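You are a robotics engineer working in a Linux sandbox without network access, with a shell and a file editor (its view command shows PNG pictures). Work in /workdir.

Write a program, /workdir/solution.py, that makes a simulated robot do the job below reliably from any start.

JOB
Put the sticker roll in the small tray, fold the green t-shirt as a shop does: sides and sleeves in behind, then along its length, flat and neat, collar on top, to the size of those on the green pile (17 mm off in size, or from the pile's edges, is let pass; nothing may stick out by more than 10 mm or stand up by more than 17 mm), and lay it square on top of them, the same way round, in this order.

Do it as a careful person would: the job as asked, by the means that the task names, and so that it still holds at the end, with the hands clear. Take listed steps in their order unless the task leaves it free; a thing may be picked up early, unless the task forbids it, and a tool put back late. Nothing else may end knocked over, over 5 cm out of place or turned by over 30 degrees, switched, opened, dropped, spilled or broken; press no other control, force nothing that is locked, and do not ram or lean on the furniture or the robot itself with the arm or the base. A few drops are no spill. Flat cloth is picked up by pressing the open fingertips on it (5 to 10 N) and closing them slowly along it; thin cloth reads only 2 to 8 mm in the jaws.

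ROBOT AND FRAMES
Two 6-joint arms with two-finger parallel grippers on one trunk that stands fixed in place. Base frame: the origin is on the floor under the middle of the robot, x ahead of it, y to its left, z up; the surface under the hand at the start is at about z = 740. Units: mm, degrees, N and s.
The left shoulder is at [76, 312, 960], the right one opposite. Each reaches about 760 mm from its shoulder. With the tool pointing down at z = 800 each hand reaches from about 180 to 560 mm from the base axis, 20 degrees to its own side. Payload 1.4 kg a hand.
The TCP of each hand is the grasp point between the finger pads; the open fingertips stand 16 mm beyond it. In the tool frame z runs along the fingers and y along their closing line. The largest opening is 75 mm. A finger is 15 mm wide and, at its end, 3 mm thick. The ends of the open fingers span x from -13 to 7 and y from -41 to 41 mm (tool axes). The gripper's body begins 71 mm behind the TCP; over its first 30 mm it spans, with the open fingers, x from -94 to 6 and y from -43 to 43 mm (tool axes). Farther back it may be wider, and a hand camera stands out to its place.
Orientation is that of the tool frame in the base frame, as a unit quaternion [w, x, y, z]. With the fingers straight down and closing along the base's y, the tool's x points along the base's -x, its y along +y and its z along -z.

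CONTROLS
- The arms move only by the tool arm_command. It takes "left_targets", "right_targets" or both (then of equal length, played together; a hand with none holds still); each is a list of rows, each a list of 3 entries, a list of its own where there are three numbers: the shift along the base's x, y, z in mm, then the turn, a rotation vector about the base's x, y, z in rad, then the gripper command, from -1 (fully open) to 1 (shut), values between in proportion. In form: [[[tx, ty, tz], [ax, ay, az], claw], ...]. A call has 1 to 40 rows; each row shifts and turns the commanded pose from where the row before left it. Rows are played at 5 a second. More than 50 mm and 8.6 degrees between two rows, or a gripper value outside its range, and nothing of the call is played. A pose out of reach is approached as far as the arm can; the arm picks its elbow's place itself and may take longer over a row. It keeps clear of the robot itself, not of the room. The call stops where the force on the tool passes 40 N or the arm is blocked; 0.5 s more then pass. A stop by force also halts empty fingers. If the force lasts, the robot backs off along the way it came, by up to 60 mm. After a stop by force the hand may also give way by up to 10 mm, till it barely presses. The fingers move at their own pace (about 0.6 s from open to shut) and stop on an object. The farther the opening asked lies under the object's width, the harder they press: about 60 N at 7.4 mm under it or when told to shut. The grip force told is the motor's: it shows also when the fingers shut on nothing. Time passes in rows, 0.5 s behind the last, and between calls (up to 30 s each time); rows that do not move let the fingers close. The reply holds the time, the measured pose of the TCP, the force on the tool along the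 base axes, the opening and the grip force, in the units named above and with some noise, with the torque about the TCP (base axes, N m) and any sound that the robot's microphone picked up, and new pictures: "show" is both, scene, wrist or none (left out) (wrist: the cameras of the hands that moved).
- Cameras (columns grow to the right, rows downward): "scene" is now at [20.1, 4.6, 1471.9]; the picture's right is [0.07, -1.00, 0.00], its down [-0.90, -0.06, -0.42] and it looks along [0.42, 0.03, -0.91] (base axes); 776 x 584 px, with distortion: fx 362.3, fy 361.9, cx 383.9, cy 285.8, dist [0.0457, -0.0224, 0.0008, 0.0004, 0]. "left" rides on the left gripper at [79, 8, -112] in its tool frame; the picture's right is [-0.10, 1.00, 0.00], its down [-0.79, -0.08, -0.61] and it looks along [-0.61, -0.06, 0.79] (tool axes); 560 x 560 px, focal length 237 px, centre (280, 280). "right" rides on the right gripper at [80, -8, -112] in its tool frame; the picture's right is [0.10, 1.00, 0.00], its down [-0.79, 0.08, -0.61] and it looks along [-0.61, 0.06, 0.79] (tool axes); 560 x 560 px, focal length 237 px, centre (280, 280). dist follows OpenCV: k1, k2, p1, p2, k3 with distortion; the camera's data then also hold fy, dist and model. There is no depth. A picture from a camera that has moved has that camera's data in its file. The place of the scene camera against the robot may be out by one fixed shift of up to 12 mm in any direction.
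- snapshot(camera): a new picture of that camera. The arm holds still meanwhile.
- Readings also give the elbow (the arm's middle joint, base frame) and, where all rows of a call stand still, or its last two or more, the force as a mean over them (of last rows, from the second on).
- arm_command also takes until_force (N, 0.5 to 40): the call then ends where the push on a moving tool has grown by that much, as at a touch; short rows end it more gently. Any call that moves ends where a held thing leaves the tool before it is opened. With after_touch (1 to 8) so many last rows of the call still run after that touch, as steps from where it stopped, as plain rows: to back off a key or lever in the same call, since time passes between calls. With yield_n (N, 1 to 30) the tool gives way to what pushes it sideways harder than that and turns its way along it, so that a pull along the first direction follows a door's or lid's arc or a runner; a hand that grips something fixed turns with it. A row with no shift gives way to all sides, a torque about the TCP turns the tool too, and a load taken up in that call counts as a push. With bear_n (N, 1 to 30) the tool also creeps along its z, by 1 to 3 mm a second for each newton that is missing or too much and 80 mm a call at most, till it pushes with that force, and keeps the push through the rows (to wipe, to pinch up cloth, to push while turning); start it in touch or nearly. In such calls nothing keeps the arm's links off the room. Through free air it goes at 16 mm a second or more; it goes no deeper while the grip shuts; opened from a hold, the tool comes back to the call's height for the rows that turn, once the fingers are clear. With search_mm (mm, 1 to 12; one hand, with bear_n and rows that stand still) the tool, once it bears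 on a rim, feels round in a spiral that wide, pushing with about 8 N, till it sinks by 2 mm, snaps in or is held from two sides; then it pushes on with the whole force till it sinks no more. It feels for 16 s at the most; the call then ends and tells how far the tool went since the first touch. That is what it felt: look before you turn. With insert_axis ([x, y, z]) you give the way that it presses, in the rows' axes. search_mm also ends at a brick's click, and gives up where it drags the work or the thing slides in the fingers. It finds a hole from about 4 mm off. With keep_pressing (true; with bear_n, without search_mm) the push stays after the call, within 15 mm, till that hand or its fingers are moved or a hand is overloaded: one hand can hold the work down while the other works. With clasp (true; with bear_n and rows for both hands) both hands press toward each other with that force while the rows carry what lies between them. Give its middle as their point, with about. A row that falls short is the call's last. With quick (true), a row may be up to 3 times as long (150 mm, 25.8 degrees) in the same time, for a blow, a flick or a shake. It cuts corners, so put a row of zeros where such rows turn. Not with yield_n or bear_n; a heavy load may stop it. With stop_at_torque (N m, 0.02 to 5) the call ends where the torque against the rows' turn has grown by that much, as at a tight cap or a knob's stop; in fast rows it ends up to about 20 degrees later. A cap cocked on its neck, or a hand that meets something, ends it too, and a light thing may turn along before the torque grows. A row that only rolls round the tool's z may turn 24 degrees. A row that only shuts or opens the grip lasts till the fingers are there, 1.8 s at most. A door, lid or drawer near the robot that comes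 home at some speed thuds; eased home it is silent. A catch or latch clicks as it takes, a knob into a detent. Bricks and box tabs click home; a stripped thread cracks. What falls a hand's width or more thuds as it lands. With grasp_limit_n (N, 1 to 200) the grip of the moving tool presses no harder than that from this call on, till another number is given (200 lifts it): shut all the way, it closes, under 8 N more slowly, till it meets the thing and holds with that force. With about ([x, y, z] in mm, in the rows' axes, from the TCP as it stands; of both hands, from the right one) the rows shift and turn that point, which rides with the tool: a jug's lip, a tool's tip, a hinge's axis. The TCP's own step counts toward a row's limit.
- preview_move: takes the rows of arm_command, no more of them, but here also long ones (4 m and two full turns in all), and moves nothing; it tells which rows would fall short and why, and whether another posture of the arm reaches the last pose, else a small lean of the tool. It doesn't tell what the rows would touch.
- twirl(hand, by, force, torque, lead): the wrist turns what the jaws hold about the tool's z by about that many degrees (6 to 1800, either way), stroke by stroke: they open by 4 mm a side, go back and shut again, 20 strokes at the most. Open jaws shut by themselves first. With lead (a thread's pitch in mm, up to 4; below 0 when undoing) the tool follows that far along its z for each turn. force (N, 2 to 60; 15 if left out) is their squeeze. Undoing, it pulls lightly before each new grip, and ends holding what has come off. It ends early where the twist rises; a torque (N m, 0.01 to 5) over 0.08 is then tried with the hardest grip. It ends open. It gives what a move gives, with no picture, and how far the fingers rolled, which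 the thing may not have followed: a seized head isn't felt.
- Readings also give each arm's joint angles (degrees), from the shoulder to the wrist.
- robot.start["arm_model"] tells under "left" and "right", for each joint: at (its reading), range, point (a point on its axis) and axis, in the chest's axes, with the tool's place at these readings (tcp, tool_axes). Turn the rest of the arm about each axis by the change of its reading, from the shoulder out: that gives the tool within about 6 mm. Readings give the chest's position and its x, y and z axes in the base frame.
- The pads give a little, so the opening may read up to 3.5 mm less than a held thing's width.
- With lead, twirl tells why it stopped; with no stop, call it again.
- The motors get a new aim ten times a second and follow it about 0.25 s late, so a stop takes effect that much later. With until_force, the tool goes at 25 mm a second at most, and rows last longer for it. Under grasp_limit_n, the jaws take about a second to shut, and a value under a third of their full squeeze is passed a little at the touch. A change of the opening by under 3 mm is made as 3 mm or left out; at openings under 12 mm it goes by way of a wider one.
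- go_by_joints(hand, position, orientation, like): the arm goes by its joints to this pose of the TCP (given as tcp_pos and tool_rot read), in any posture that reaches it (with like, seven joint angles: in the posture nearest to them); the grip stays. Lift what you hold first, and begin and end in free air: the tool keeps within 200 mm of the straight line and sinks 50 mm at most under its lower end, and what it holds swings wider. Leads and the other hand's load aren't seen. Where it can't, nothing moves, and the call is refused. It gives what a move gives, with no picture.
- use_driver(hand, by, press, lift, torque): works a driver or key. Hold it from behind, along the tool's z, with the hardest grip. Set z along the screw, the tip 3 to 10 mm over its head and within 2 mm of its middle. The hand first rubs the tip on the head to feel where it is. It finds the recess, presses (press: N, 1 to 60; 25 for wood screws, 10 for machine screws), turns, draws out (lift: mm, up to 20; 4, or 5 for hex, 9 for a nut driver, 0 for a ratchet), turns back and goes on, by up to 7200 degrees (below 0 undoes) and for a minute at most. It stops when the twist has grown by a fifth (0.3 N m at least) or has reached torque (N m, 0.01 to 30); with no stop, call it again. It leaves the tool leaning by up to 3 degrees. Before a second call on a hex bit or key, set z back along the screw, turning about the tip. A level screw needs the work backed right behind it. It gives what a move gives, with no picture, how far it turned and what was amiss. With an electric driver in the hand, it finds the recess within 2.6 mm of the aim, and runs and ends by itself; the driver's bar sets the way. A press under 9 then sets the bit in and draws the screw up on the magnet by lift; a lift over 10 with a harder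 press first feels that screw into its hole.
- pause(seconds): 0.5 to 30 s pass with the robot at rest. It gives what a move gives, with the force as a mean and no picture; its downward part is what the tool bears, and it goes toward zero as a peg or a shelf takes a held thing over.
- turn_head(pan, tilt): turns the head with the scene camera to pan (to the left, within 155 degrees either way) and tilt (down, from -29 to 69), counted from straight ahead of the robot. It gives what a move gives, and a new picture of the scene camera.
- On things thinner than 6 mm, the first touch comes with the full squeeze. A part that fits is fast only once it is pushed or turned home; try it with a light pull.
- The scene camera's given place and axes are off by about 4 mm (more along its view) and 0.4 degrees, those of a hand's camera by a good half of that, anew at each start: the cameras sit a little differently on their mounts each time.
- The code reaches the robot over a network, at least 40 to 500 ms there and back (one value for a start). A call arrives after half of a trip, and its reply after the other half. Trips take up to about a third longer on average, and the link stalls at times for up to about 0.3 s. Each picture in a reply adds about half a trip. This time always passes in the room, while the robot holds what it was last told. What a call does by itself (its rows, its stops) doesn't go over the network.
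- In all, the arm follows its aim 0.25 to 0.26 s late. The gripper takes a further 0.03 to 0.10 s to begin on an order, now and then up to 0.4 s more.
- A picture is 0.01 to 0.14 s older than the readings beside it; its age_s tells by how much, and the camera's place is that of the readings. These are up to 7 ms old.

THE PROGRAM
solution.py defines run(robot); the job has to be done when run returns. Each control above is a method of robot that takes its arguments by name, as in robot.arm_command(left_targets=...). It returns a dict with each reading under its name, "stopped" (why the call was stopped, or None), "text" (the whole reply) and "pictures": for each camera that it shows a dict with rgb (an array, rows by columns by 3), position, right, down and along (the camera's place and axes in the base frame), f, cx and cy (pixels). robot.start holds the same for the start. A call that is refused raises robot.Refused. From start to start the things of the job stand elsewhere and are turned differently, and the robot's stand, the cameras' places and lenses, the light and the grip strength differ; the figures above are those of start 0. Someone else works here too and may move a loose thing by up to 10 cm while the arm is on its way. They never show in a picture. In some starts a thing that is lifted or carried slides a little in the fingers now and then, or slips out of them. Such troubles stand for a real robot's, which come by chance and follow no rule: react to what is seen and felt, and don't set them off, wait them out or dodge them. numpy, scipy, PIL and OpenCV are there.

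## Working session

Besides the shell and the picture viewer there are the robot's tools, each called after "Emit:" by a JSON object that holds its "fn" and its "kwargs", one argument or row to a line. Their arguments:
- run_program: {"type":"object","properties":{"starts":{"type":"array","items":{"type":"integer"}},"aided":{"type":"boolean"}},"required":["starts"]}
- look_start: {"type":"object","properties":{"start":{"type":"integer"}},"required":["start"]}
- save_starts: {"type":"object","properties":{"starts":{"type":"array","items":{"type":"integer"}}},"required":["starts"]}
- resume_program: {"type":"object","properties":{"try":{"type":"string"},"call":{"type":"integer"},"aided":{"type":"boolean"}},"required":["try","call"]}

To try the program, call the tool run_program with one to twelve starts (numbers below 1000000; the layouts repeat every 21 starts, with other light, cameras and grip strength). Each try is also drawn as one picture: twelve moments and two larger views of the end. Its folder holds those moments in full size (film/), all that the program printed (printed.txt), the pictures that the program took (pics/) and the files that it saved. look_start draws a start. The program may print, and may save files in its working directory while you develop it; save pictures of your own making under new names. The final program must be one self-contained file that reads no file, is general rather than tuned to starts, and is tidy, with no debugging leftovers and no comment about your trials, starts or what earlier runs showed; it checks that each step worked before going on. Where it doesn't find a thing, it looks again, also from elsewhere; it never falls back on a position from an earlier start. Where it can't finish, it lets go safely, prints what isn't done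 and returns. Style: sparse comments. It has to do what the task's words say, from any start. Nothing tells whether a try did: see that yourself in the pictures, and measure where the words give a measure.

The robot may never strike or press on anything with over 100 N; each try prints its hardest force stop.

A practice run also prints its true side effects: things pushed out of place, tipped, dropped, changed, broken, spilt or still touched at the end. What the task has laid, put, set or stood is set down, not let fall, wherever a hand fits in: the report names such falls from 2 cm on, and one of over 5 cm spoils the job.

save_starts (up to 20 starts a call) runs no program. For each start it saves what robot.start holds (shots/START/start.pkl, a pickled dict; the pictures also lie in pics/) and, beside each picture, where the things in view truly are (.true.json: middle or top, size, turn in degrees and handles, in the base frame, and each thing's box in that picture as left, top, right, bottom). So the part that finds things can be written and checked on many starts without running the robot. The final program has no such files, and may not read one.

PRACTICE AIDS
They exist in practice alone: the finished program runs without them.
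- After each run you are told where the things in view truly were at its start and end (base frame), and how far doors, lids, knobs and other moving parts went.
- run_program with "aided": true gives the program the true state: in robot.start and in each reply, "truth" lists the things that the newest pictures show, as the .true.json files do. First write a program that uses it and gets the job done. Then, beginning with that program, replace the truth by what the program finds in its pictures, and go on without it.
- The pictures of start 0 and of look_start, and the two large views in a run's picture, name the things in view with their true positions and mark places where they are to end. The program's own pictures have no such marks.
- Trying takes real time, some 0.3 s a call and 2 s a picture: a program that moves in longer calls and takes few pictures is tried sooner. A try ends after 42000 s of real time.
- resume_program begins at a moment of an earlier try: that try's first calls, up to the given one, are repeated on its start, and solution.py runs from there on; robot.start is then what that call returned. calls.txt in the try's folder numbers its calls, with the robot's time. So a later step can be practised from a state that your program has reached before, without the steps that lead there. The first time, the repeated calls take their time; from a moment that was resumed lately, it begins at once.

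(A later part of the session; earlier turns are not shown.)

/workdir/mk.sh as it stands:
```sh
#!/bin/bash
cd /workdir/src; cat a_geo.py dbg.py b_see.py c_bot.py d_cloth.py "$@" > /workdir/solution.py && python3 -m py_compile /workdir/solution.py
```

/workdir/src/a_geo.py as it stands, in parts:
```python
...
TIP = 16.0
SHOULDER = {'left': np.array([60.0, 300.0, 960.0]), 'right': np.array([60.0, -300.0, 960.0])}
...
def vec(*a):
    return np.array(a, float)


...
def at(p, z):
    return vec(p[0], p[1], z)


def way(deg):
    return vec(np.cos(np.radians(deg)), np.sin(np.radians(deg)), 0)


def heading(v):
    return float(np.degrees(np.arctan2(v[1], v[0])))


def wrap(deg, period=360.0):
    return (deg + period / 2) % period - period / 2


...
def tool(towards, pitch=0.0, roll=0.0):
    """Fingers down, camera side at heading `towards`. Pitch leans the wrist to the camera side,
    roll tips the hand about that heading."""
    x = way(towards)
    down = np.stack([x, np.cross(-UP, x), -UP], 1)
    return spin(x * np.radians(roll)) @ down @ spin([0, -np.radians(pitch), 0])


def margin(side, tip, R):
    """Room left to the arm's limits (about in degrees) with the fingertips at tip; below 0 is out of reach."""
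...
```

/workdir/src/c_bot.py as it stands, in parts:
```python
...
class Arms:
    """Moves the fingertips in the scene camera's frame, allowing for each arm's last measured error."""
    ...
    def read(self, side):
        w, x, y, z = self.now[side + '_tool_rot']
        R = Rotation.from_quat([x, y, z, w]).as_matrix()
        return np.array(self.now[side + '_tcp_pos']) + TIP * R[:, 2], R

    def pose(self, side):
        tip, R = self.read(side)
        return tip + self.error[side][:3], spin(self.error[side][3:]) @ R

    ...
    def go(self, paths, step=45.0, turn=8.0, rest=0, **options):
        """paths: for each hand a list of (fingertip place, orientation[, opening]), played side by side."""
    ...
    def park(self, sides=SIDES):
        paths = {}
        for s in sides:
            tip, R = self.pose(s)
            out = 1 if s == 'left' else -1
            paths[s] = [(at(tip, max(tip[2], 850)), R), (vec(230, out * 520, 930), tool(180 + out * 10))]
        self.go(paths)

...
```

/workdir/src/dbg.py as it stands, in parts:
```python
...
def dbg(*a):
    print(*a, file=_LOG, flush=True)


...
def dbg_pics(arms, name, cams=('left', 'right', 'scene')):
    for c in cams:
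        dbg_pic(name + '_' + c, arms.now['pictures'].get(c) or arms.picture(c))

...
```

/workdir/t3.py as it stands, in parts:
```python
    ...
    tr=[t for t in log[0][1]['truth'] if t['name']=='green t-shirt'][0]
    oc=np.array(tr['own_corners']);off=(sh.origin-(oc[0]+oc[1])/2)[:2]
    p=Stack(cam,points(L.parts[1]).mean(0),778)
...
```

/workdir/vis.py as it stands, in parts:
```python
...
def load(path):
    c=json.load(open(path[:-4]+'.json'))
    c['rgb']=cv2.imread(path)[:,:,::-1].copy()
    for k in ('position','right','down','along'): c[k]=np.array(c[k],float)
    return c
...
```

View /workdir/start0/pics/000_scene.png

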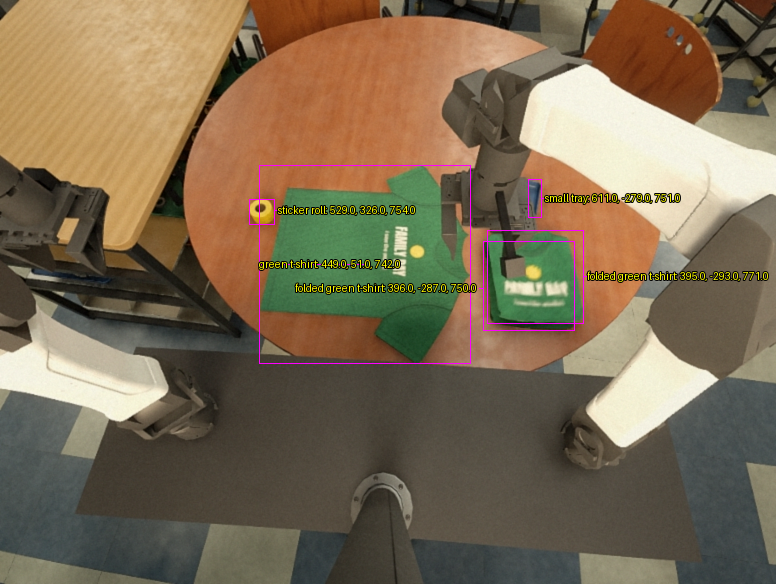

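```bash
cd /workdir && ls runs | tr '\n' ' ' && cat om.py mont.py && ls runs/007_start0 && cat runs/007_start0/log.txt | cut -c1-260
```

```text
002_start1 003_start0 004_start0 005_start0 006_start0 006_start14 006_start5 006_start7 007_start0 007_start1 007_start10 007_start11 007_start2 007_start3 007_start4 007_start5 007_start6 007_start7 007_start8 007_start9 import sys,glob,os
from vis import *
from mont import mont
# om.py out cols w z x0 x1 y0 y1 files: top views
z,x0,x1,y0,y1=map(float,sys.argv[4:9])
fs=[f for f in sys.argv[9:] if os.path.exists(f)]
mont([ortho(load(f),z,(x0,x1),(y0,y1),1.0,False) for f in fs],sys.argv[1],int(sys.argv[2]),int(sys.argv[3]),[f.split('start')[-1][:-4] for f in fs])
import sys,cv2,numpy as np
def mont(files,out,cols=4,w=500,labels=None):
    ims=[]
    for i,f in enumerate(files):
        im=cv2.imread(f) if isinstance(f,str) else f
        h=int(im.shape[0]*w/im.shape[1])
        im=cv2.resize(im,(w,h),interpolation=cv2.INTER_AREA if w<im.shape[1] else cv2.INTER_CUBIC)
        lab=labels[i] if labels else (f[-28:] if isinstance(f,str) else str(i))
        cv2.putText(im,lab,(4,16),0,0.5,(0,0,0),3);cv2.putText(im,lab,(4,16),0,0.5,(255,255,255),1)
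        ims.append(im)
    H=max(i.shape[0] for i in ims)
    rows=(len(ims)+cols-1)//cols
    o=np.zeros((rows*H,cols*w,3),np.uint8)
    for i,im in enumerate(ims):
        o[i//cols*H:i//cols*H+im.shape[0],i%cols*w:i%cols*w+w]=im
    cv2.imwrite(out,o)
if __name__=='__main__':
    mont(sys.argv[4:],sys.argv[1],int(sys.argv[2]),int(sys.argv[3]))
a_down_left.json
a_down_left.png
a_down_right.json
a_down_right.png
a_free_left.json
a_free_left.png
a_free_right.json
a_free_right.png
a_pinch_left.json
a_pinch_left.png
a_pinch_right.json
a_pinch_right.png
a_press_left.json
a_press_left.png
a_press_right.json
a_press_right.png
a_top_left.json
a_top_left.png
a_top_right.json
a_top_right.png
a_top_scene.json
a_top_scene.png
b_down_left.json
b_down_left.png
b_down_right.json
b_down_right.png
b_free_left.json
b_free_left.png
b_free_right.json
b_free_right.png
b_pinch_left.json
b_pinch_left.png
b_pinch_right.json
b_pinch_right.png
b_press_left.json
b_press_left.png
b_press_right.json
b_press_right.png
b_top_left.json
b_top_left.png
b_top_right.json
b_top_right.png
b_top_scene.json
b_top_scene.png
c_down_right.json
c_down_right.png
c_down_scene.json
c_down_scene.png
c_free_right.json
c_free_right.png
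c_half_right.json
c_half_right.png
c_half_scene.json
c_half_scene.png
c_hang_right.json
c_hang_right.png
c_hang_scene.json
c_hang_scene.png
c_lift_right.json
c_lift_right.png
c_lift_scene.json
c_lift_scene.png
c_over_right.json
c_over_right.png
c_over_scene.json
c_over_scene.png
c_pinch_right.json
c_pinch_right.png
c_press_right.json
c_press_right.png
calls.txt
film
film.png
log.txt
map0.json
map0.png
map1.json
map1.png
map2.json
map2.png
map3.json
map3.png
pics
printed.txt
solution.py
0 {'open': 40, 'force': 6, 'rows': 6, 'rel_roll': 30, 'rel_z': 8, 'rel_open': 30, 'sweep': 0, 'drag': 30, 'mid_open': 75, 'mid_force': 8, 'lay_roll': 30, 'lay_z': 18, 'lay_sweep': 0, 'fold_s': 222, 'width': 184}
 t2.8 w2 n10 L [230, 519, 934] F[0, -1, 0] w74.9 R [227, -516, 930] F[-1, 2, -1] w74.9  
pile [ 394.87450644 -289.00819431  778.        ] 2.966113452495643 173.8745487619463 215.97262248436127 [{'name': 'folded green t-shirt', 'centre': [395.0, -293.0, 771.0], 'size': [189.0, 229.0, 21.0], 'yaw': -88.0, 'tilt': 0, 'foot_top_z': [761.0, 782.0]}, {'
fold -1 {'left': array([351.81787606, 258.79780663, 743.        ]), 'right': array([ 355.43773777, -102.02389372,  743.        ])} {'left': 0, 'right': 0}
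 t8.6 w7 n13 L [346, 262, 829] F[-2, 1, 0] w39.9 R [358, -107, 834] F[-4, -2, -1] w39.9  
 t10.0 w9 n3 L [359, 258, 792] F[0, 1, 0] w39.9 R [359, -98, 792] F[2, 0, 1] w39.9  
  register [7.2 8.  1.8] [-1.8 -0.2  0.2] n 639 good 0.99
  register [ 8.1  2.5 -0.6] [-3.3 -1.8  1.6] n 652 good 1.00
 t12.1 w12 n3 L [352, 258, 765] F[0, 1, 1] w39.9 R [356, -101, 765] F[1, 0, 1] w39.9  
  register [8.7 8.2 4.3] [-2.   0.5  0. ] n 573 good 0.99
  register [ 8.   3.4 -1.5] [-3.1 -1.9  2.1] n 581 good 1.00
 t13.7 w13 n1 L [352, 258, 757] F[1, 0, 0] w39.9 R [355, -103, 757] F[-2, -1, 1] w39.9  
 t15.8 w28 n6 L [352, 259, 747] F[0, 0, 7] w39.9 R [356, -102, 740] F[0, 0, 3] w39.9  
 t24.5 w182 n8 L [352, 260, 746] F[-1, 0, 8] w4.2 R [359, -102, 738] F[-2, -1, 9] w4.2  
 t26.2 w213 n2 L [354, 259, 767] F[0, 0, -2] w4.2 R [354, -106, 750] F[-1, 1, -2] w4.2  
 t29.2 w258 n10 L [479, 261, 909] F[4, -1, 0] w4.2 R [482, -102, 902] F[6, 4, 0] w4.2  
TRUTH top top 919.0 c [506.0, 51.0, 812.0] own [[591, 282, 742], [459, 282, 860], [471, -62, 768], [679, -64, 742]] neck [483.0, -149.0, 826.0] corners [[494, -167], [679, -64], [591, 282], [454, 283]]
 t33.1 w314 n12 L [339, 259, 777] F[1, 1, 2] w3.8 R [343, -100, 775] F[1, 0, 1] w4.2  
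 t34.6 w339 n3 L [323, 260, 754] F[1, 0, 0] w3.8 R [327, -103, 747] F[0, 0, 2] w4.2  
TRUTH down top 766.0 c [428.0, 51.0, 745.0] own [[565, 284, 742], [347, 282, 742], [432, -51, 741], [655, -62, 743]] neck [402.0, -150.0, 742.0] corners [[348, -165], [655, -62], [565, 284], [302, 278]]
 t36.5 w365 n2 L [322, 261, 755] F[1, 0, 1] w30.0 R [327, -104, 747] F[1, 0, 1] w30.0  
 t38.1 w378 n3 L [300, 267, 801] F[2, 2, -2] w30.0 R [307, -112, 790] F[-1, -2, -1] w30.0  
TRUTH free top 759.0 c [428.0, 52.0, 745.0] own [[565, 284, 742], [347, 282, 742], [432, -49, 741], [654, -62, 742]] neck [402.0, -148.0, 742.0] corners [[309, -132], [654, -62], [565, 284], [297, 279]]
 t42.3 w381 n15 L [231, 517, 933] F[-2, -3, -2] w30.0 R [229, -519, 934] F[-3, 3, -2] w30.0  
one [np.float64(130.1854631205726), np.float64(131.64806851243543)] [np.float64(-130.00943235927195), np.float64(-131.3823373595684), np.float64(-122.09970159402295)] (np.float64(329.0086920661402), np.float64(-22.97154206069882))
fold 1 {'left': array([493.89121447, 258.97261574, 743.        ]), 'right': array([509.52942959, -95.97316411, 743.        ])} {'left': 0, 'right': 10}
 t46.5 w386 n13 L [494, 263, 836] F[-1, 0, 0] w39.9 R [512, -98, 839] F[-1, 0, 0] w40.3  
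 t48.2 w388 n4 L [499, 255, 793] F[0, 1, 1] w39.9 R [504, -96, 774] F[5, 3, 0] w40.3  
  register [  9.7   5.2 -17.1] [-4.  -0.   0.2] n 681 good 0.90
  register [ -2.    9.4 -12.9] [-0.5 -2.7 -0.2] n 800 good 0.90
 t49.9 w390 n2 L [495, 259, 763] F[1, 0, 1] w39.9 R [515, -91, 782] F[-4, -1, 0] w40.3  
  register [  9.5   5.  -17.2] [-4.  -0.1  0.2] n 708 good 0.88
  register [ -4.4   7.7 -11.5] [ 0.6 -3.2 -0.7] n 731 good 0.93
 t51.4 w391 n1 L [492, 260, 756] F[-2, 2, 1] w39.9 R [507, -99, 750] F[-7, -3, -1] w40.3  
 t53.5 w395 n6 L [493, 259, 739] F[0, 0, 1] w39.9 R [510, -97, 738] F[-3, -2, 1] w40.3  
 t66.4 w565 n8 L [493, 261, 725] F[-3, 0, 8] w2.7 R [517, -97, 729] F[-3, -1, 8] w4.2  
 t68.0 w588 n2 L [482, 260, 734] F[3, -1, -1] w2.7 R [500, -101, 732] F[5, 2, 1] w3.8  
 t71.3 w627 n12 L [340, 259, 893] F[-3, 0, 0] w2.7 R [350, -99, 896] F[-2, 0, 0] w3.8  
TRUTH top top 920.0 c [352.0, 47.0, 802.0] own [[354, 261, 839], [352, 279, 742], [439, -48, 741], [379, -81, 778]] neck [367.0, -143.0, 799.0] corners [[356, -160], [371, -150], [375, 270], [292, 275]]
 t74.9 w667 n11 L [480, 257, 755] F[-5, 0, 0] w2.7 R [495, -97, 758] F[-6, -3, 0] w3.8  
 t76.5 w686 n3 L [501, 260, 733] F[2, -2, 0] w2.7 R [511, -99, 734] F[3, 2, 2] w3.8  
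TRUTH down top 776.0 c [410.0, 46.0, 750.0] own [[436, 264, 742], [352, 278, 742], [438, -49, 741], [401, -84, 744]] neck [417.0, -145.0, 742.0] corners [[318, -130], [525, -127], [498, 278], [305, 275]]
 t78.6 w710 n2 L [501, 260, 733] F[-2, 0, 0] w30.4 R [514, -99, 732] F[4, 3, 1] w30.0  
 t80.2 w725 n3 L [512, 262, 773] F[1, -2, -1] w30.4 R [526, -99, 777] F[4, 1, 0] w29.6  
TRUTH free top 776.0 c [408.0, 46.0, 749.0] own [[437, 264, 742], [352, 278, 742], [438, -49, 741], [400, -84, 745]] neck [416.0, -145.0, 742.0] corners [[317, -130], [529, -127], [496, 273], [304, 275]]
 t81.8 w726 n15 L [509, 263, 829] F[0, -1, -2] w30.4 R [537, -94, 870] F[-4, -1, 0] w29.6  ['left hand out of reach, approached as far as the arm can: row 2 (row 2: joint 4 at its end (1 is at the shoulder); short by 21.0 mm and 0.0 degrees)']
strip [(-94, 91), (-93, 95), (-99, 97), (-107, 100), (-109, 104)] (np.float64(317.3475141386061), np.float64(0.7211914150278622)) 431.3712169512968
TRUTH strip top 776.0 c [408.0, 46.0, 749.0] own [[437, 264, 742], [352, 278, 742], [438, -49, 741], [400, -84, 745]] neck [416.0, -145.0, 742.0] corners [[317, -130], [529, -127], [496, 273], [304, 275]]
length fold [413.49699186  76.54240654 747.        ] 201.39859446693552 20 end [ 320.48798352 -292.86251275  778.        ]
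 t85.8 w730 n11 R [408, 74, 825] F[3, 2, 1] w74.5  
 t87.2 w732 n3 R [415, 77, 802] F[-2, -4, 0] w74.5  
  register [11.2 -6.3  1.7] [-2.1  3.   1.5] n 643 good 0.92
 t89.2 w741 n4 R [413, 72, 758] F[0, 0, 0] w74.5  
  register [  3.8 -15.1   3.8] [-1.4  2.8  1.1] n 754 good 0.90
 t90.5 w754 n1 R [418, 82, 777] F[-3, -5, 1] w74.5  
 t92.7 w774 n6 R [418, 83, 758] F[0, 0, 1] w74.5  
 t110.3 w984 n8 R [430, 95, 750] F[-2, -2, 10] w6.8  
 t112.0 w1006 n3 R [418, 83, 755] F[-4, -6, 1] w6.5  
 t115.8 w1047 n13 R [378, 40, 980] F[1, 1, -1] w6.5  
TRUTH hang top 997.0 c [364.0, 49.0, 861.0] own [[389, 78, 812], [280, 119, 786], [344, 50, 741], [351, 68, 766]] neck [357.0, 53.0, 747.0] corners [[336, -42], [378, -47], [431, 112], [280, 119]]
 t120.7 w1094 n18 R [532, -282, 1011] F[-4, 1, -3] w6.5  
TRUTH over top 1026.0 c [535.0, -278.0, 892.0] own [[526, -255, 840], [462, -348, 809], [534, -343, 760], [522, -292, 794]] neck [532.0, -288.0, 781.0] corners [[586, -318], [609, -232], [480, -215], [455, -341]]
 t124.2 w1134 n11 R [419, -286, 888] F[2, 0, 0] w6.5  
TRUTH half top 902.0 c [482.0, -285.0, 804.0] own [[505, -262, 783], [466, -346, 783], [536, -341, 741], [529, -291, 741]] neck [546.0, -291.0, 748.0] corners [[438, -382], [596, -339], [583, -203], [396, -222]]
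 t126.9 w1171 n7 R [340, -292, 820] F[3, 1, 0] w6.5  
 t128.4 w1194 n3 R [326, -293, 805] F[1, 1, 2] w6.5  
TRUTH down top 831.0 c [431.0, -287.0, 797.0] own [[461, -262, 790], [466, -346, 783], [519, -353, 743], [521, -269, 757]] neck [516.0, -288.0, 753.0] corners [[404, -383], [546, -344], [515, -177], [315, -247]]
 t130.7 w1222 n3 R [326, -293, 804] F[0, 0, 1] w45.2  
 t132.1 w1236 n3 R [289, -295, 863] F[-2, 0, -1] w45.2  
TRUTH free top 833.0 c [433.0, -286.0, 796.0] own [[462, -262, 785], [465, -346, 783], [518, -354, 742], [519, -269, 753]] neck [512.0, -288.0, 750.0] corners [[436, -401], [548, -346], [509, -167], [310, -257]]
 t133.6 w1239 n15 L [508, 264, 832] F[-1, 0, -1] w30.4 R [289, -295, 863] F[0, 0, -2] w45.2  ['left hand out of reach, approached as far as the arm can: row 1 (row 1: joint 4 at its end (1 is at the shoulder); short by 16.0 mm and 0.0 degrees)']
TRUTH end top 833.0 c [433.0, -286.0, 796.0] own [[462, -262, 785], [465, -346, 783], [518, -354, 742], [519, -269, 753]] neck [513.0, -288.0, 750.0] corners [[436, -401], [548, -346], [509, -167], [310, -257]]
```

```bash
cd /workdir && python3 om.py /tmp/a.png 3 560 748 200 700 -480 380 runs/007_start{0,1,2,4,5,8}/map2.png && python3 mont.py /tmp/b.png 4 440 runs/007_start0/{a_top_scene,b_top_scene,c_lift_right,c_hang_right,a_down_left,b_down_left,b_free_left,b_free_right}.png
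```

```text
(no output)
```

View /tmp/a.png

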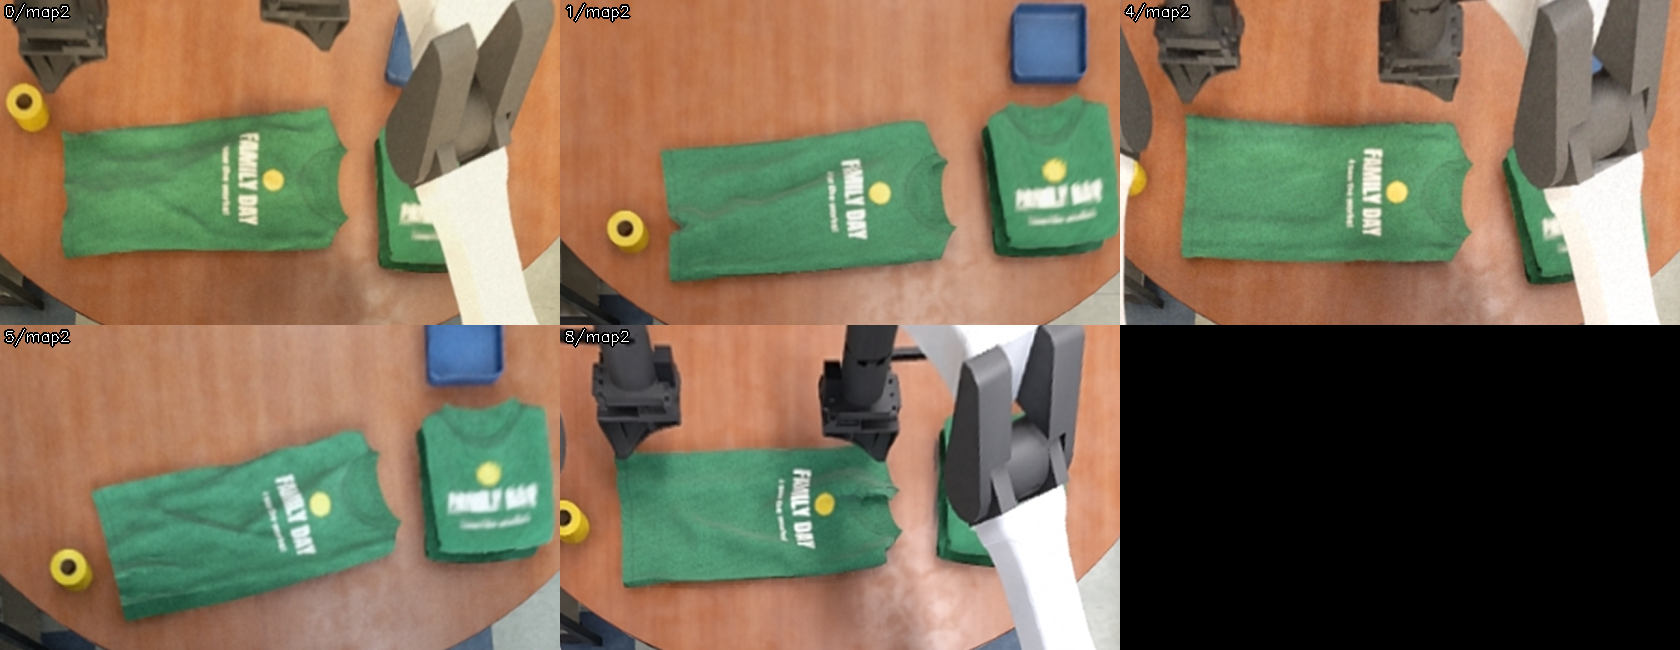

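View /tmp/b.png

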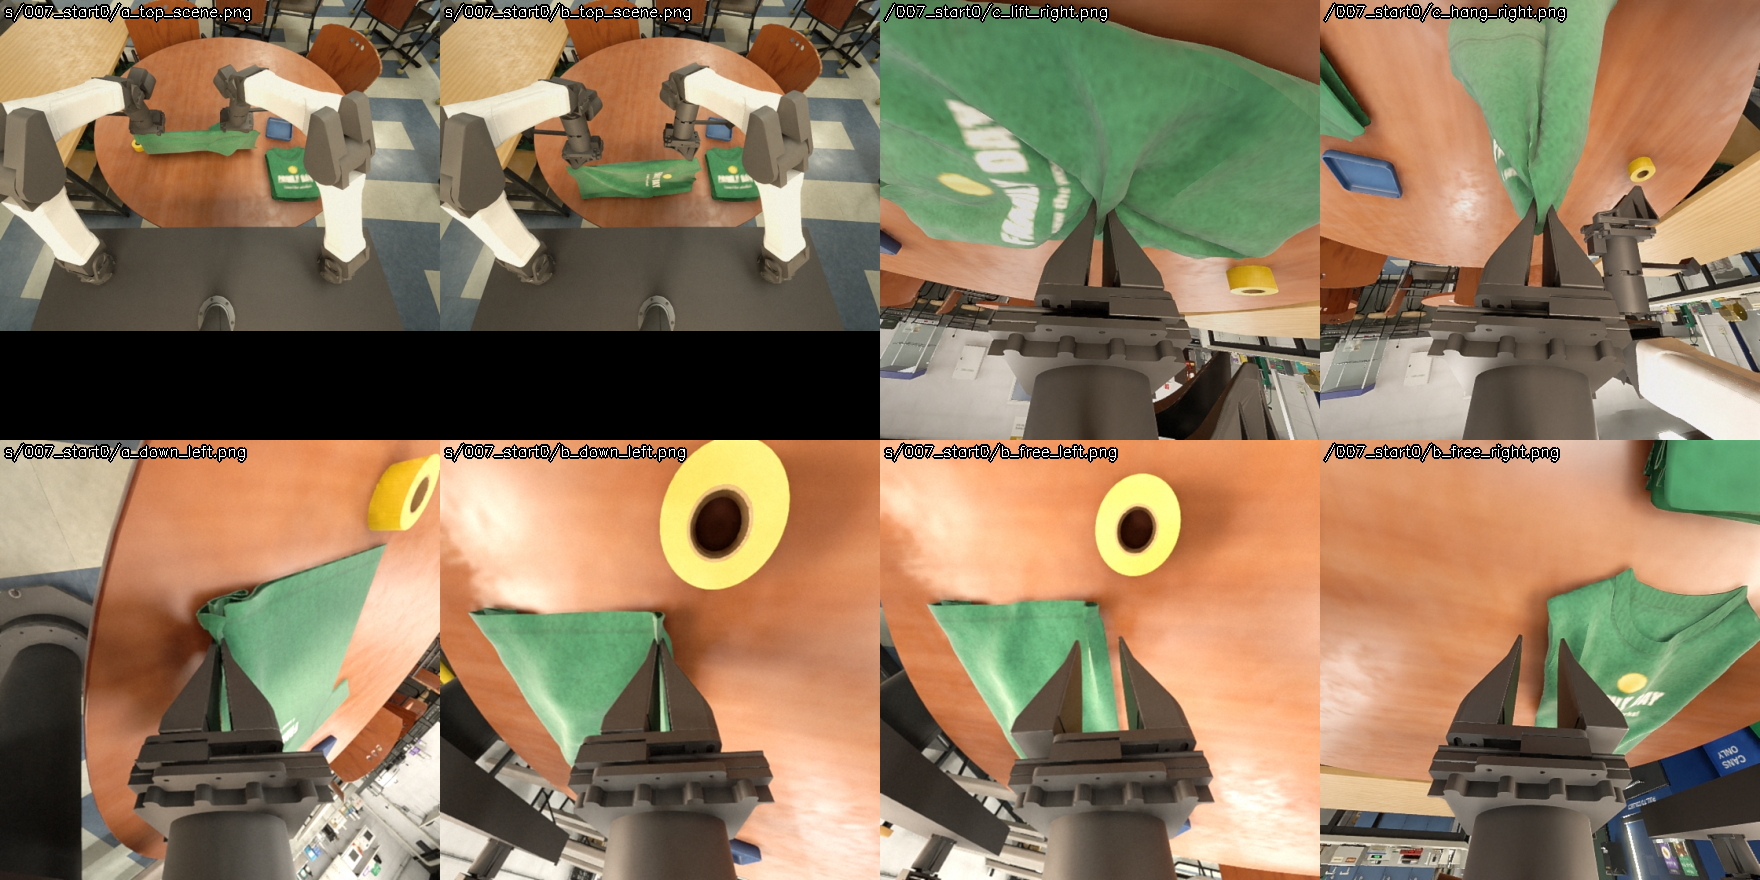

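```bash
cd /workdir && cat > src/x2.py <<'EOF'


def rows_to(arms, s, goals, state=None):
    tip0, R0 = state or arms.pose(s)
    rows = []
    for tip, R in goals:
        rows.append([(tip - TIP * R[:, 2] - tip0 + TIP * R0[:, 2]).tolist(), Rotation.from_matrix(R @ R0.T).as_rotvec().tolist(), 0.0])
        tip0, R0 = tip, R
    return rows


def run(robot):
    arms = Arms(robot)
    arms.park()
    z = 800
    first = True
    for name, tl, pl, tr, pr, axis in (('A', 40, 0, 180, 35, 0), ('B', 40, 0, 180, 25, 0), ('C', 150, 0, 180, 35, 0), ('D', 180, 0, 180, 35, 0), ('E', 90, 0, 180, 35, 0), ('F', 90, 0, 180, 15, 0), ('G', 60, 0, 210, 30, 0), ('H', 60, 10, 180, 30, 0), ('I', 90, 0, 270, 0, 0), ('J', 90, 0, 270, 0, 90), ('K', 90, 20, 270, 20, 90), ('L', 120, 35, 270, 0, 90)):
        if axis == 0:
            L = [(vec(490, 70, z), tool(tl, pl))] * 22
            Rr = [(vec(290 + 5 * k, 70, z), tool(tr, pr)) for k in range(22)]
            d0 = 200
        else:
            L = [(vec(400, 70, z), tool(tl, pl))] * 30
            Rr = [(vec(400, -180 + 5 * k, z), tool(tr, pr)) for k in range(30)]
            d0 = 250
        arms.go({'left': [(L[0][0] + vec(-60, 130, 30), L[0][1])], 'right': [(Rr[0][0] + vec(30, -130, 30), Rr[0][1])]})
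        r = robot.preview_move(left_targets=rows_to(arms, 'left', L), right_targets=rows_to(arms, 'right', Rr))
        dbg(name, tl, pl, tr, pr, 'd0', d0, 'margins', round(margin('left', *L[0])), round(margin('right', *Rr[0])), r['text'][:700] if first else r['text'][:420])
        if first:
            dbg(list(r.keys()))
        first = False
        if name in 'AD':
            arms.go({'left': [L[0]], 'right': [Rr[8]]}, show='scene')
            dbg_pics(arms, name, ['scene', 'left', 'right'])
EOF
./mk.sh x2.py
```

```text
(no output)
```

Emit:
{"fn": "run_program", "kwargs": {
  "starts": [0]
}}

```text
start 0: the program ran to its end; ended at 43 s after 31 calls; force stops 0; side effects: none; picture: runs/008_start0/film.png
truly, at the start (base frame, mm): sticker roll middle [529.0, 326.0, 754.0], turned 89.0 degrees; green t-shirt middle [449.0, 51.0, 742.0], its own corners (two of the hem, then the upper outer ends) [[615.0, 283.0, 742.0], [282.0, 283.0, 742.0], [196.0, -63.0, 743.0], [701.0, -63.0, 743.0]], the middle of its top edge [448.0, -151.0, 742.0], 100% lying open; folded green t-shirt middle [395.0, -293.0, 771.0], turned -88.0 degrees; folded green t-shirt middle [396.0, -287.0, 750.0], turned -91.0 degrees; small tray middle [611.0, -279.0, 751.0], turned 167.0 degrees
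truly, at the end (base frame, mm): sticker roll middle [529.0, 326.0, 754.0], turned 89.0 degrees; prize dish top [611.0, -279.0, 744.0], turned 167.0 degrees; green t-shirt middle [449.0, 51.0, 742.0], its own corners (two of the hem, then the upper outer ends) [[615.0, 283.0, 742.0], [282.0, 283.0, 742.0], [196.0, -63.0, 743.0], [701.0, -63.0, 743.0]], the middle of its top edge [448.0, -151.0, 742.0], 100% lying open; folded green t-shirt middle [395.0, -293.0, 771.0], turned -88.0 degrees; folded green t-shirt middle [396.0, -287.0, 750.0], turned -91.0 degrees; small tray middle [611.0, -279.0, 751.0], turned 167.0 degrees
```

```bash
cd /workdir && cat runs/008_start0/log.txt | cut -c1-800; python3 mont.py /tmp/b.png 3 600 runs/008_start0/{A,D}_{scene,left,right}.png
```

```text
 t2.8 w2 n10 L [231, 520, 934] F[1, 0, 1] w74.9 R [226, -517, 930] F[-2, 3, -2] w74.9  
 t7.4 w5 n19 L [423, 202, 826] F[-4, 2, 0] w74.9 R [321, -67, 830] F[-2, -2, 0] w74.9  
A 40 0 180 35 d0 200 margins 11 19 right hand would fall short: row 1, 2, 3, 4, 5, 6, 7, 8, 9, 10, 11 (row 1: the arm would meet the robot's body; short by 55.0 mm and 0.0 degrees; no clear posture reaches the last pose from here; it does with the tool turned by [9.0, 11.0, 6.0] degrees about the base axes)
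['stopped', 'text', 'right hand would fall short', 'pictures']
 t9.5 w8 n4 L [496, 69, 804] F[-5, 3, -1] w74.9 R [333, 72, 803] F[-2, -4, 0] w74.9  
 t12.7 w11 n4 L [431, 189, 820] F[0, 0, 0] w74.9 R [322, -57, 824] F[0, 0, 0] w74.9  ['left hand out of reach, approached as far as the arm can: row 4 (row 4: joint 6 at its end (1 is at the shoulder); short by 9.0 mm and 0.0 degrees)']
B 40 0 180 25 d0 200 margins 11 23 right hand would fall short: row 21, 22 (row 21: the arm would meet the other arm; short by 5.0 mm and 0.0 degrees; no clear posture reaches the last pose from here; it does with the tool turned by [14.0, 0.0, 6.0] degrees about the base axes)
 t16.8 w14 n14 L [431, 201, 836] F[-1, 0, 0] w74.9 R [319, -62, 830] F[3, 1, -2] w74.9  
C 150 0 180 35 d0 200 margins -5 19 left hand would fall short: row 1, 2, 3, 4, 5, 6, 7, 8, 9, 10, 11, 12, 13, 14, 15, 16, 17, 18, 19, 20, 21, 22 (row 1: the arm can't take that pose from this posture; short by 8.0 mm and 0.0 degrees; no clear posture reaches the last pose from here; it does with the tool turned by [4.0, -14.0, 0.0] degrees about the base axes)
right hand would fall short: row 1, 2, 3, 4, 5, 6 (row 1: the arm would meet the robot's bod
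 t18.8 w16 n4 L [433, 200, 833] F[-1, -1, 1] w74.9 R [319, -60, 831] F[0, 0, 0] w74.9  
D 180 0 180 35 d0 200 margins -3 19 right hand would fall short: row 1, 2, 3, 4, 5, 6, 7, 8, 9, 10, 11, 12, 13, 14, 15, 16, 17, 18, 19, 20, 21, 22 (row 1: the arm would meet the robot's body; short by 50.0 mm and 0.0 degrees; another posture of the arm reaches the last pose)
 t21.0 w19 n4 L [488, 84, 805] F[5, -2, 1] w74.9 R [329, 59, 807] F[0, -3, 1] w74.9  ['left hand out of reach, approached as far as the arm can: row 4 (row 4: the arm would meet the other arm; short by 14.0 mm and 0.0 degrees)', 'right hand out of reach, approached as far as the arm can: row 4 (row 4: the arm would meet the other arm; short by 11.0 mm and 0.0 degrees)']
 t25.6 w23 n12 L [422, 197, 820] F[5, -2, -1] w74.9 R [320, -59, 825] F[1, 4, 0] w74.9  
E 90 0 180 35 d0 200 margins 5 19 right hand would fall short: row 1, 2, 3, 4, 5, 6, 7, 8, 9, 10, 11, 12 (row 1: the arm would meet the robot's body; short by 50.0 mm and 0.0 degrees; another posture of the arm reaches the last pose)
 t27.4 w24 n3 L [427, 203, 826] F[1, -1, -2] w74.9 R [319, -60, 833] F[-2, -2, 0] w74.9  
F 90 0 180 15 d0 200 margins 5 26 every row is in reach
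 t29.7 w26 n5 L [434, 200, 834] F[1, -1, 1] w74.9 R [322, -62, 826] F[0, -1, 0] w74.9  
G 60 0 210 30 d0 200 margins 16 23 right hand would fall short: row 21, 22 (row 21: the arm would meet the other arm; short by 6.0 mm and 0.0 degrees; another posture of the arm reaches the last pose)
 t31.8 w28 n4 L [430, 198, 834] F[-3, 0, -1] w74.9 R [320, -59, 833] F[-1, -2, 0] w74.9  
H 60 10 180 30 d0 200 margins 16 21 every row is in reach
 t35.4 w30 n12 L [428, 201, 831] F[-3, 1, 0] w74.9 R [321, -62, 830] F[-2, -3, 0] w74.9  
I 90 0 270 0 d0 200 margins 5 23 left hand would fall short: row 1 (row 1: the arm would meet the other arm; short by 27.0 mm and 0.0 degrees; another posture of the arm reaches the last pose)
right hand would fall short: row 1, 21, 22 (row 1: the arm would meet the other arm; short by 25.0 mm and 0.0 degrees; no clear posture reaches the last pose from here; it does with the tool turned by [0.0, -30.0, 0.0] degrees about the base axes)
 t38.0 w32 n7 L [342, 199, 827] F[3, 0, -1] w74.9 R [428, -309, 831] F[-3, 0, -1] w74.9  
J 90 0 270 0 d0 250 margins 34 42 right hand would fall short: row 6, 7, 8, 9, 10, 11, 12, 13, 14, 15, 16, 17, 18, 19, 20, 21, 22, 23, 24, 25, 26, 27, 28, 29, 30 (row 6: the arm would meet the other arm; short by 5.0 mm and 0.0 degrees; another posture of the arm reaches the last pose)
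 t40.0 w34 n3 L [340, 200, 831] F[1, -1, 0] w74.9 R [430, -309, 830] F[-1, 0, 0] w74.9  
K 90 20 270 20 d0 250 margins 51 45 every row is in reach
 t42.2 w35 n5 L [341, 200, 830] F[3, -2, -1] w74.9 R [432, -309, 832] F[1, 1, 0] w74.9  
L 120 35 270 0 d0 250 margins 50 42 right hand would fall short: row 30 (row 30: the arm would meet the other arm; short by 8.0 mm and 0.0 degrees; another posture of the arm reaches the last pose)
```

View /tmp/b.png

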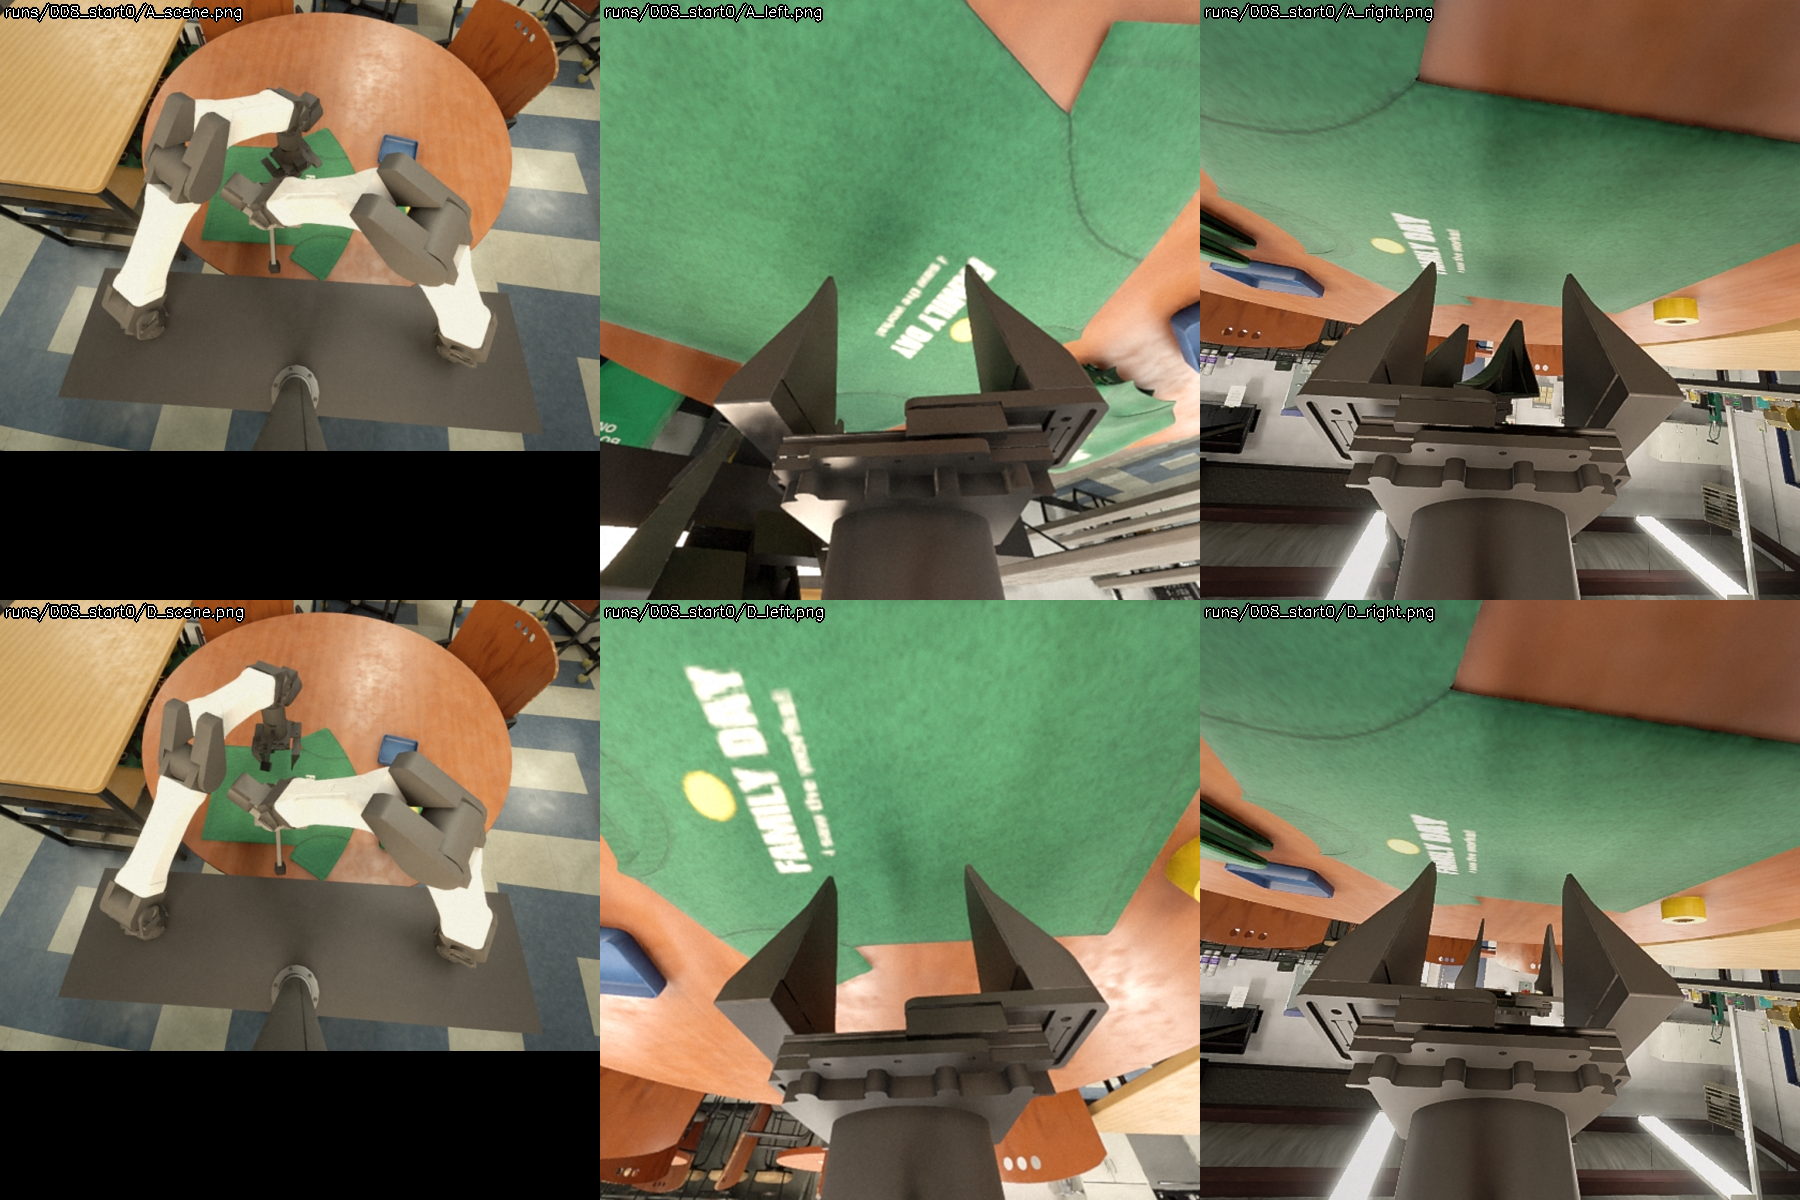

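```bash
cd /workdir && cat > t4.py <<'EOF'
import json,glob,pickle,numpy as np
exec(open('src/a_geo.py').read())
L={}
for k in range(20):
    T={}
    for f in glob.glob(f'shots/{k}/**/*.true.json',recursive=True):
        d=json.load(open(f)); d=d if isinstance(d,list) else d.get('things',d)
        for t in d:
            n=t['name']
            if n.startswith('folded'): n+='%d'%(t['centre'][2]>760)
            T[n]=t
    p=T['folded green t-shirt1']; q=T.get('folded green t-shirt0',p); s=T['green t-shirt']
    h=wrap(p['yaw']+90); c=at(p['centre'],0)
    far=c+104*way(h)+72*way(h+90); near=c-100*way(h)+72*way(h+90)
    o=np.array(s['own_corners']); hs=heading(np.array(s['neck'])-(o[0]+o[1])/2)
    L[k]=dict(pile=c,h=h,shirt=s['centre'],hs=hs,roll=T.get('sticker roll',{}).get('centre'),tray=T.get('small tray',{}).get('centre'),tyaw=T.get('small tray',{}).get('yaw'))
    print(k,'shirt',s['centre'][:2],round(hs),'pile',c[:2],h,'low',np.subtract(q['centre'],p['centre'])[:2],wrap(q['yaw']-p['yaw']),'far %.0f near %.0f'%(np.linalg.norm(far[:2]-SHOULDER['left'][:2]),np.linalg.norm(near[:2]-SHOULDER['left'][:2])),'roll',L[k]['roll'] and L[k]['roll'][:2],'tray',L[k]['tray'] and L[k]['tray'][:2])
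pickle.dump(L,open('layouts.pkl','wb'))
EOF
python3 t4.py
```

```text
0 shirt [449.0, 51.0] -90 pile [ 395. -293.] 2.0 low [1. 6.] -3.0 far 677 near 574 roll [529.0, 326.0] tray [611.0, -279.0]
1 shirt [427.0, -12.0] -86 pile [ 424. -375.] 7.0 low [0. 8.] -3.0 far 748 near 667 roll [339.0, 261.0] tray [627.0, -376.0]
2 shirt [405.0, 5.0] -79 pile [ 423. -343.] 5.0 low [-2.  1.] -3.0 far 727 near 634 roll [323.0, 312.0] tray None
3 shirt [415.0, 85.0] -83 pile [ 406. -259.] 4.0 low [-1.  3.] -3.0 far 654 near 550 roll [402.0, 421.0] tray [621.0, -303.0]
4 shirt [439.0, 47.0] -91 pile [ 386. -316.] 13.0 low [-2.  7.] -3.0 far 665 near 607 roll [425.0, 365.0] tray [601.0, -327.0]
5 shirt [435.0, 8.0] -82 pile [ 443. -347.] 5.0 low [-2.  2.] -3.0 far 743 near 646 roll [315.0, 269.0] tray [649.0, -321.0]
6 shirt [444.0, 15.0] -84 pile [ 451. -349.] 6.0 low [0. 5.] -2.0 far 747 near 653 roll [437.0, 368.0] tray None
7 shirt [416.0, 119.0] -82 pile [ 423. -240.] 20.0 low [-2.  8.] -2.0 far 617 near 562 roll [441.0, 458.0] tray [636.0, -193.0]
8 shirt [455.0, 59.0] -86 pile [ 450. -291.] -1.0 low [-2.  1.] -3.0 far 719 near 594 roll [394.0, 363.0] tray [657.0, -303.0]
9 shirt [422.0, -74.0] -82 pile [ 437. -443.] 9.0 low [0. 6.] -3.0 far 806 near 738 roll [525.0, 240.0] tray [646.0, -423.0]
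10 shirt [417.0, 49.0] -81 pile [ 428. -297.] 6.0 low [-2.  2.] -3.0 far 693 near 596 roll [374.0, 333.0] tray [632.0, -282.0]
11 shirt [438.0, -67.0] -86 pile [ 423. -410.] -5.0 low [-2. -2.] -3.0 far 802 near 685 roll [457.0, 261.0] tray None
12 shirt [437.0, 29.0] -83 pile [ 448. -333.] 5.0 low [-2.  3.] -2.0 far 735 near 636 roll [368.0, 304.0] tray None
13 shirt [421.0, 31.0] -83 pile [ 437. -323.] 4.0 low [-2.  4.] -3.0 far 723 near 621 roll [349.0, 299.0] tray [639.0, -322.0]
14 shirt [487.0, -137.0] -92 pile [ 446. -491.] -6.0 low [-1.  2.] -3.0 far 883 near 768 roll [501.0, 201.0] tray None
15 shirt [447.0, 44.0] -91 pile [ 394. -313.] -6.0 low [-2.  2.] -2.0 far 709 near 584 roll [477.0, 339.0] tray None
16 shirt [419.0, 39.0] -81 pile [ 430. -314.] 15.0 low [-1.  9.] -3.0 far 687 near 625 roll [454.0, 321.0] tray [642.0, -269.0]
17 shirt [438.0, 66.0] -92 pile [ 383. -299.] -19.0 low [-1.  1.] -3.0 far 719 near 558 roll [498.0, 348.0] tray [597.0, -317.0]
18 shirt [412.0, 42.0] -81 pile [ 433. -318.] 11.0 low [0. 7.] -2.0 far 701 near 624 roll [405.0, 351.0] tray None
19 shirt [427.0, 90.0] -81 pile [ 462. -289.] 8.0 low [-1.  5.] -2.0 far 706 near 607 roll [358.0, 361.0] tray None
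```

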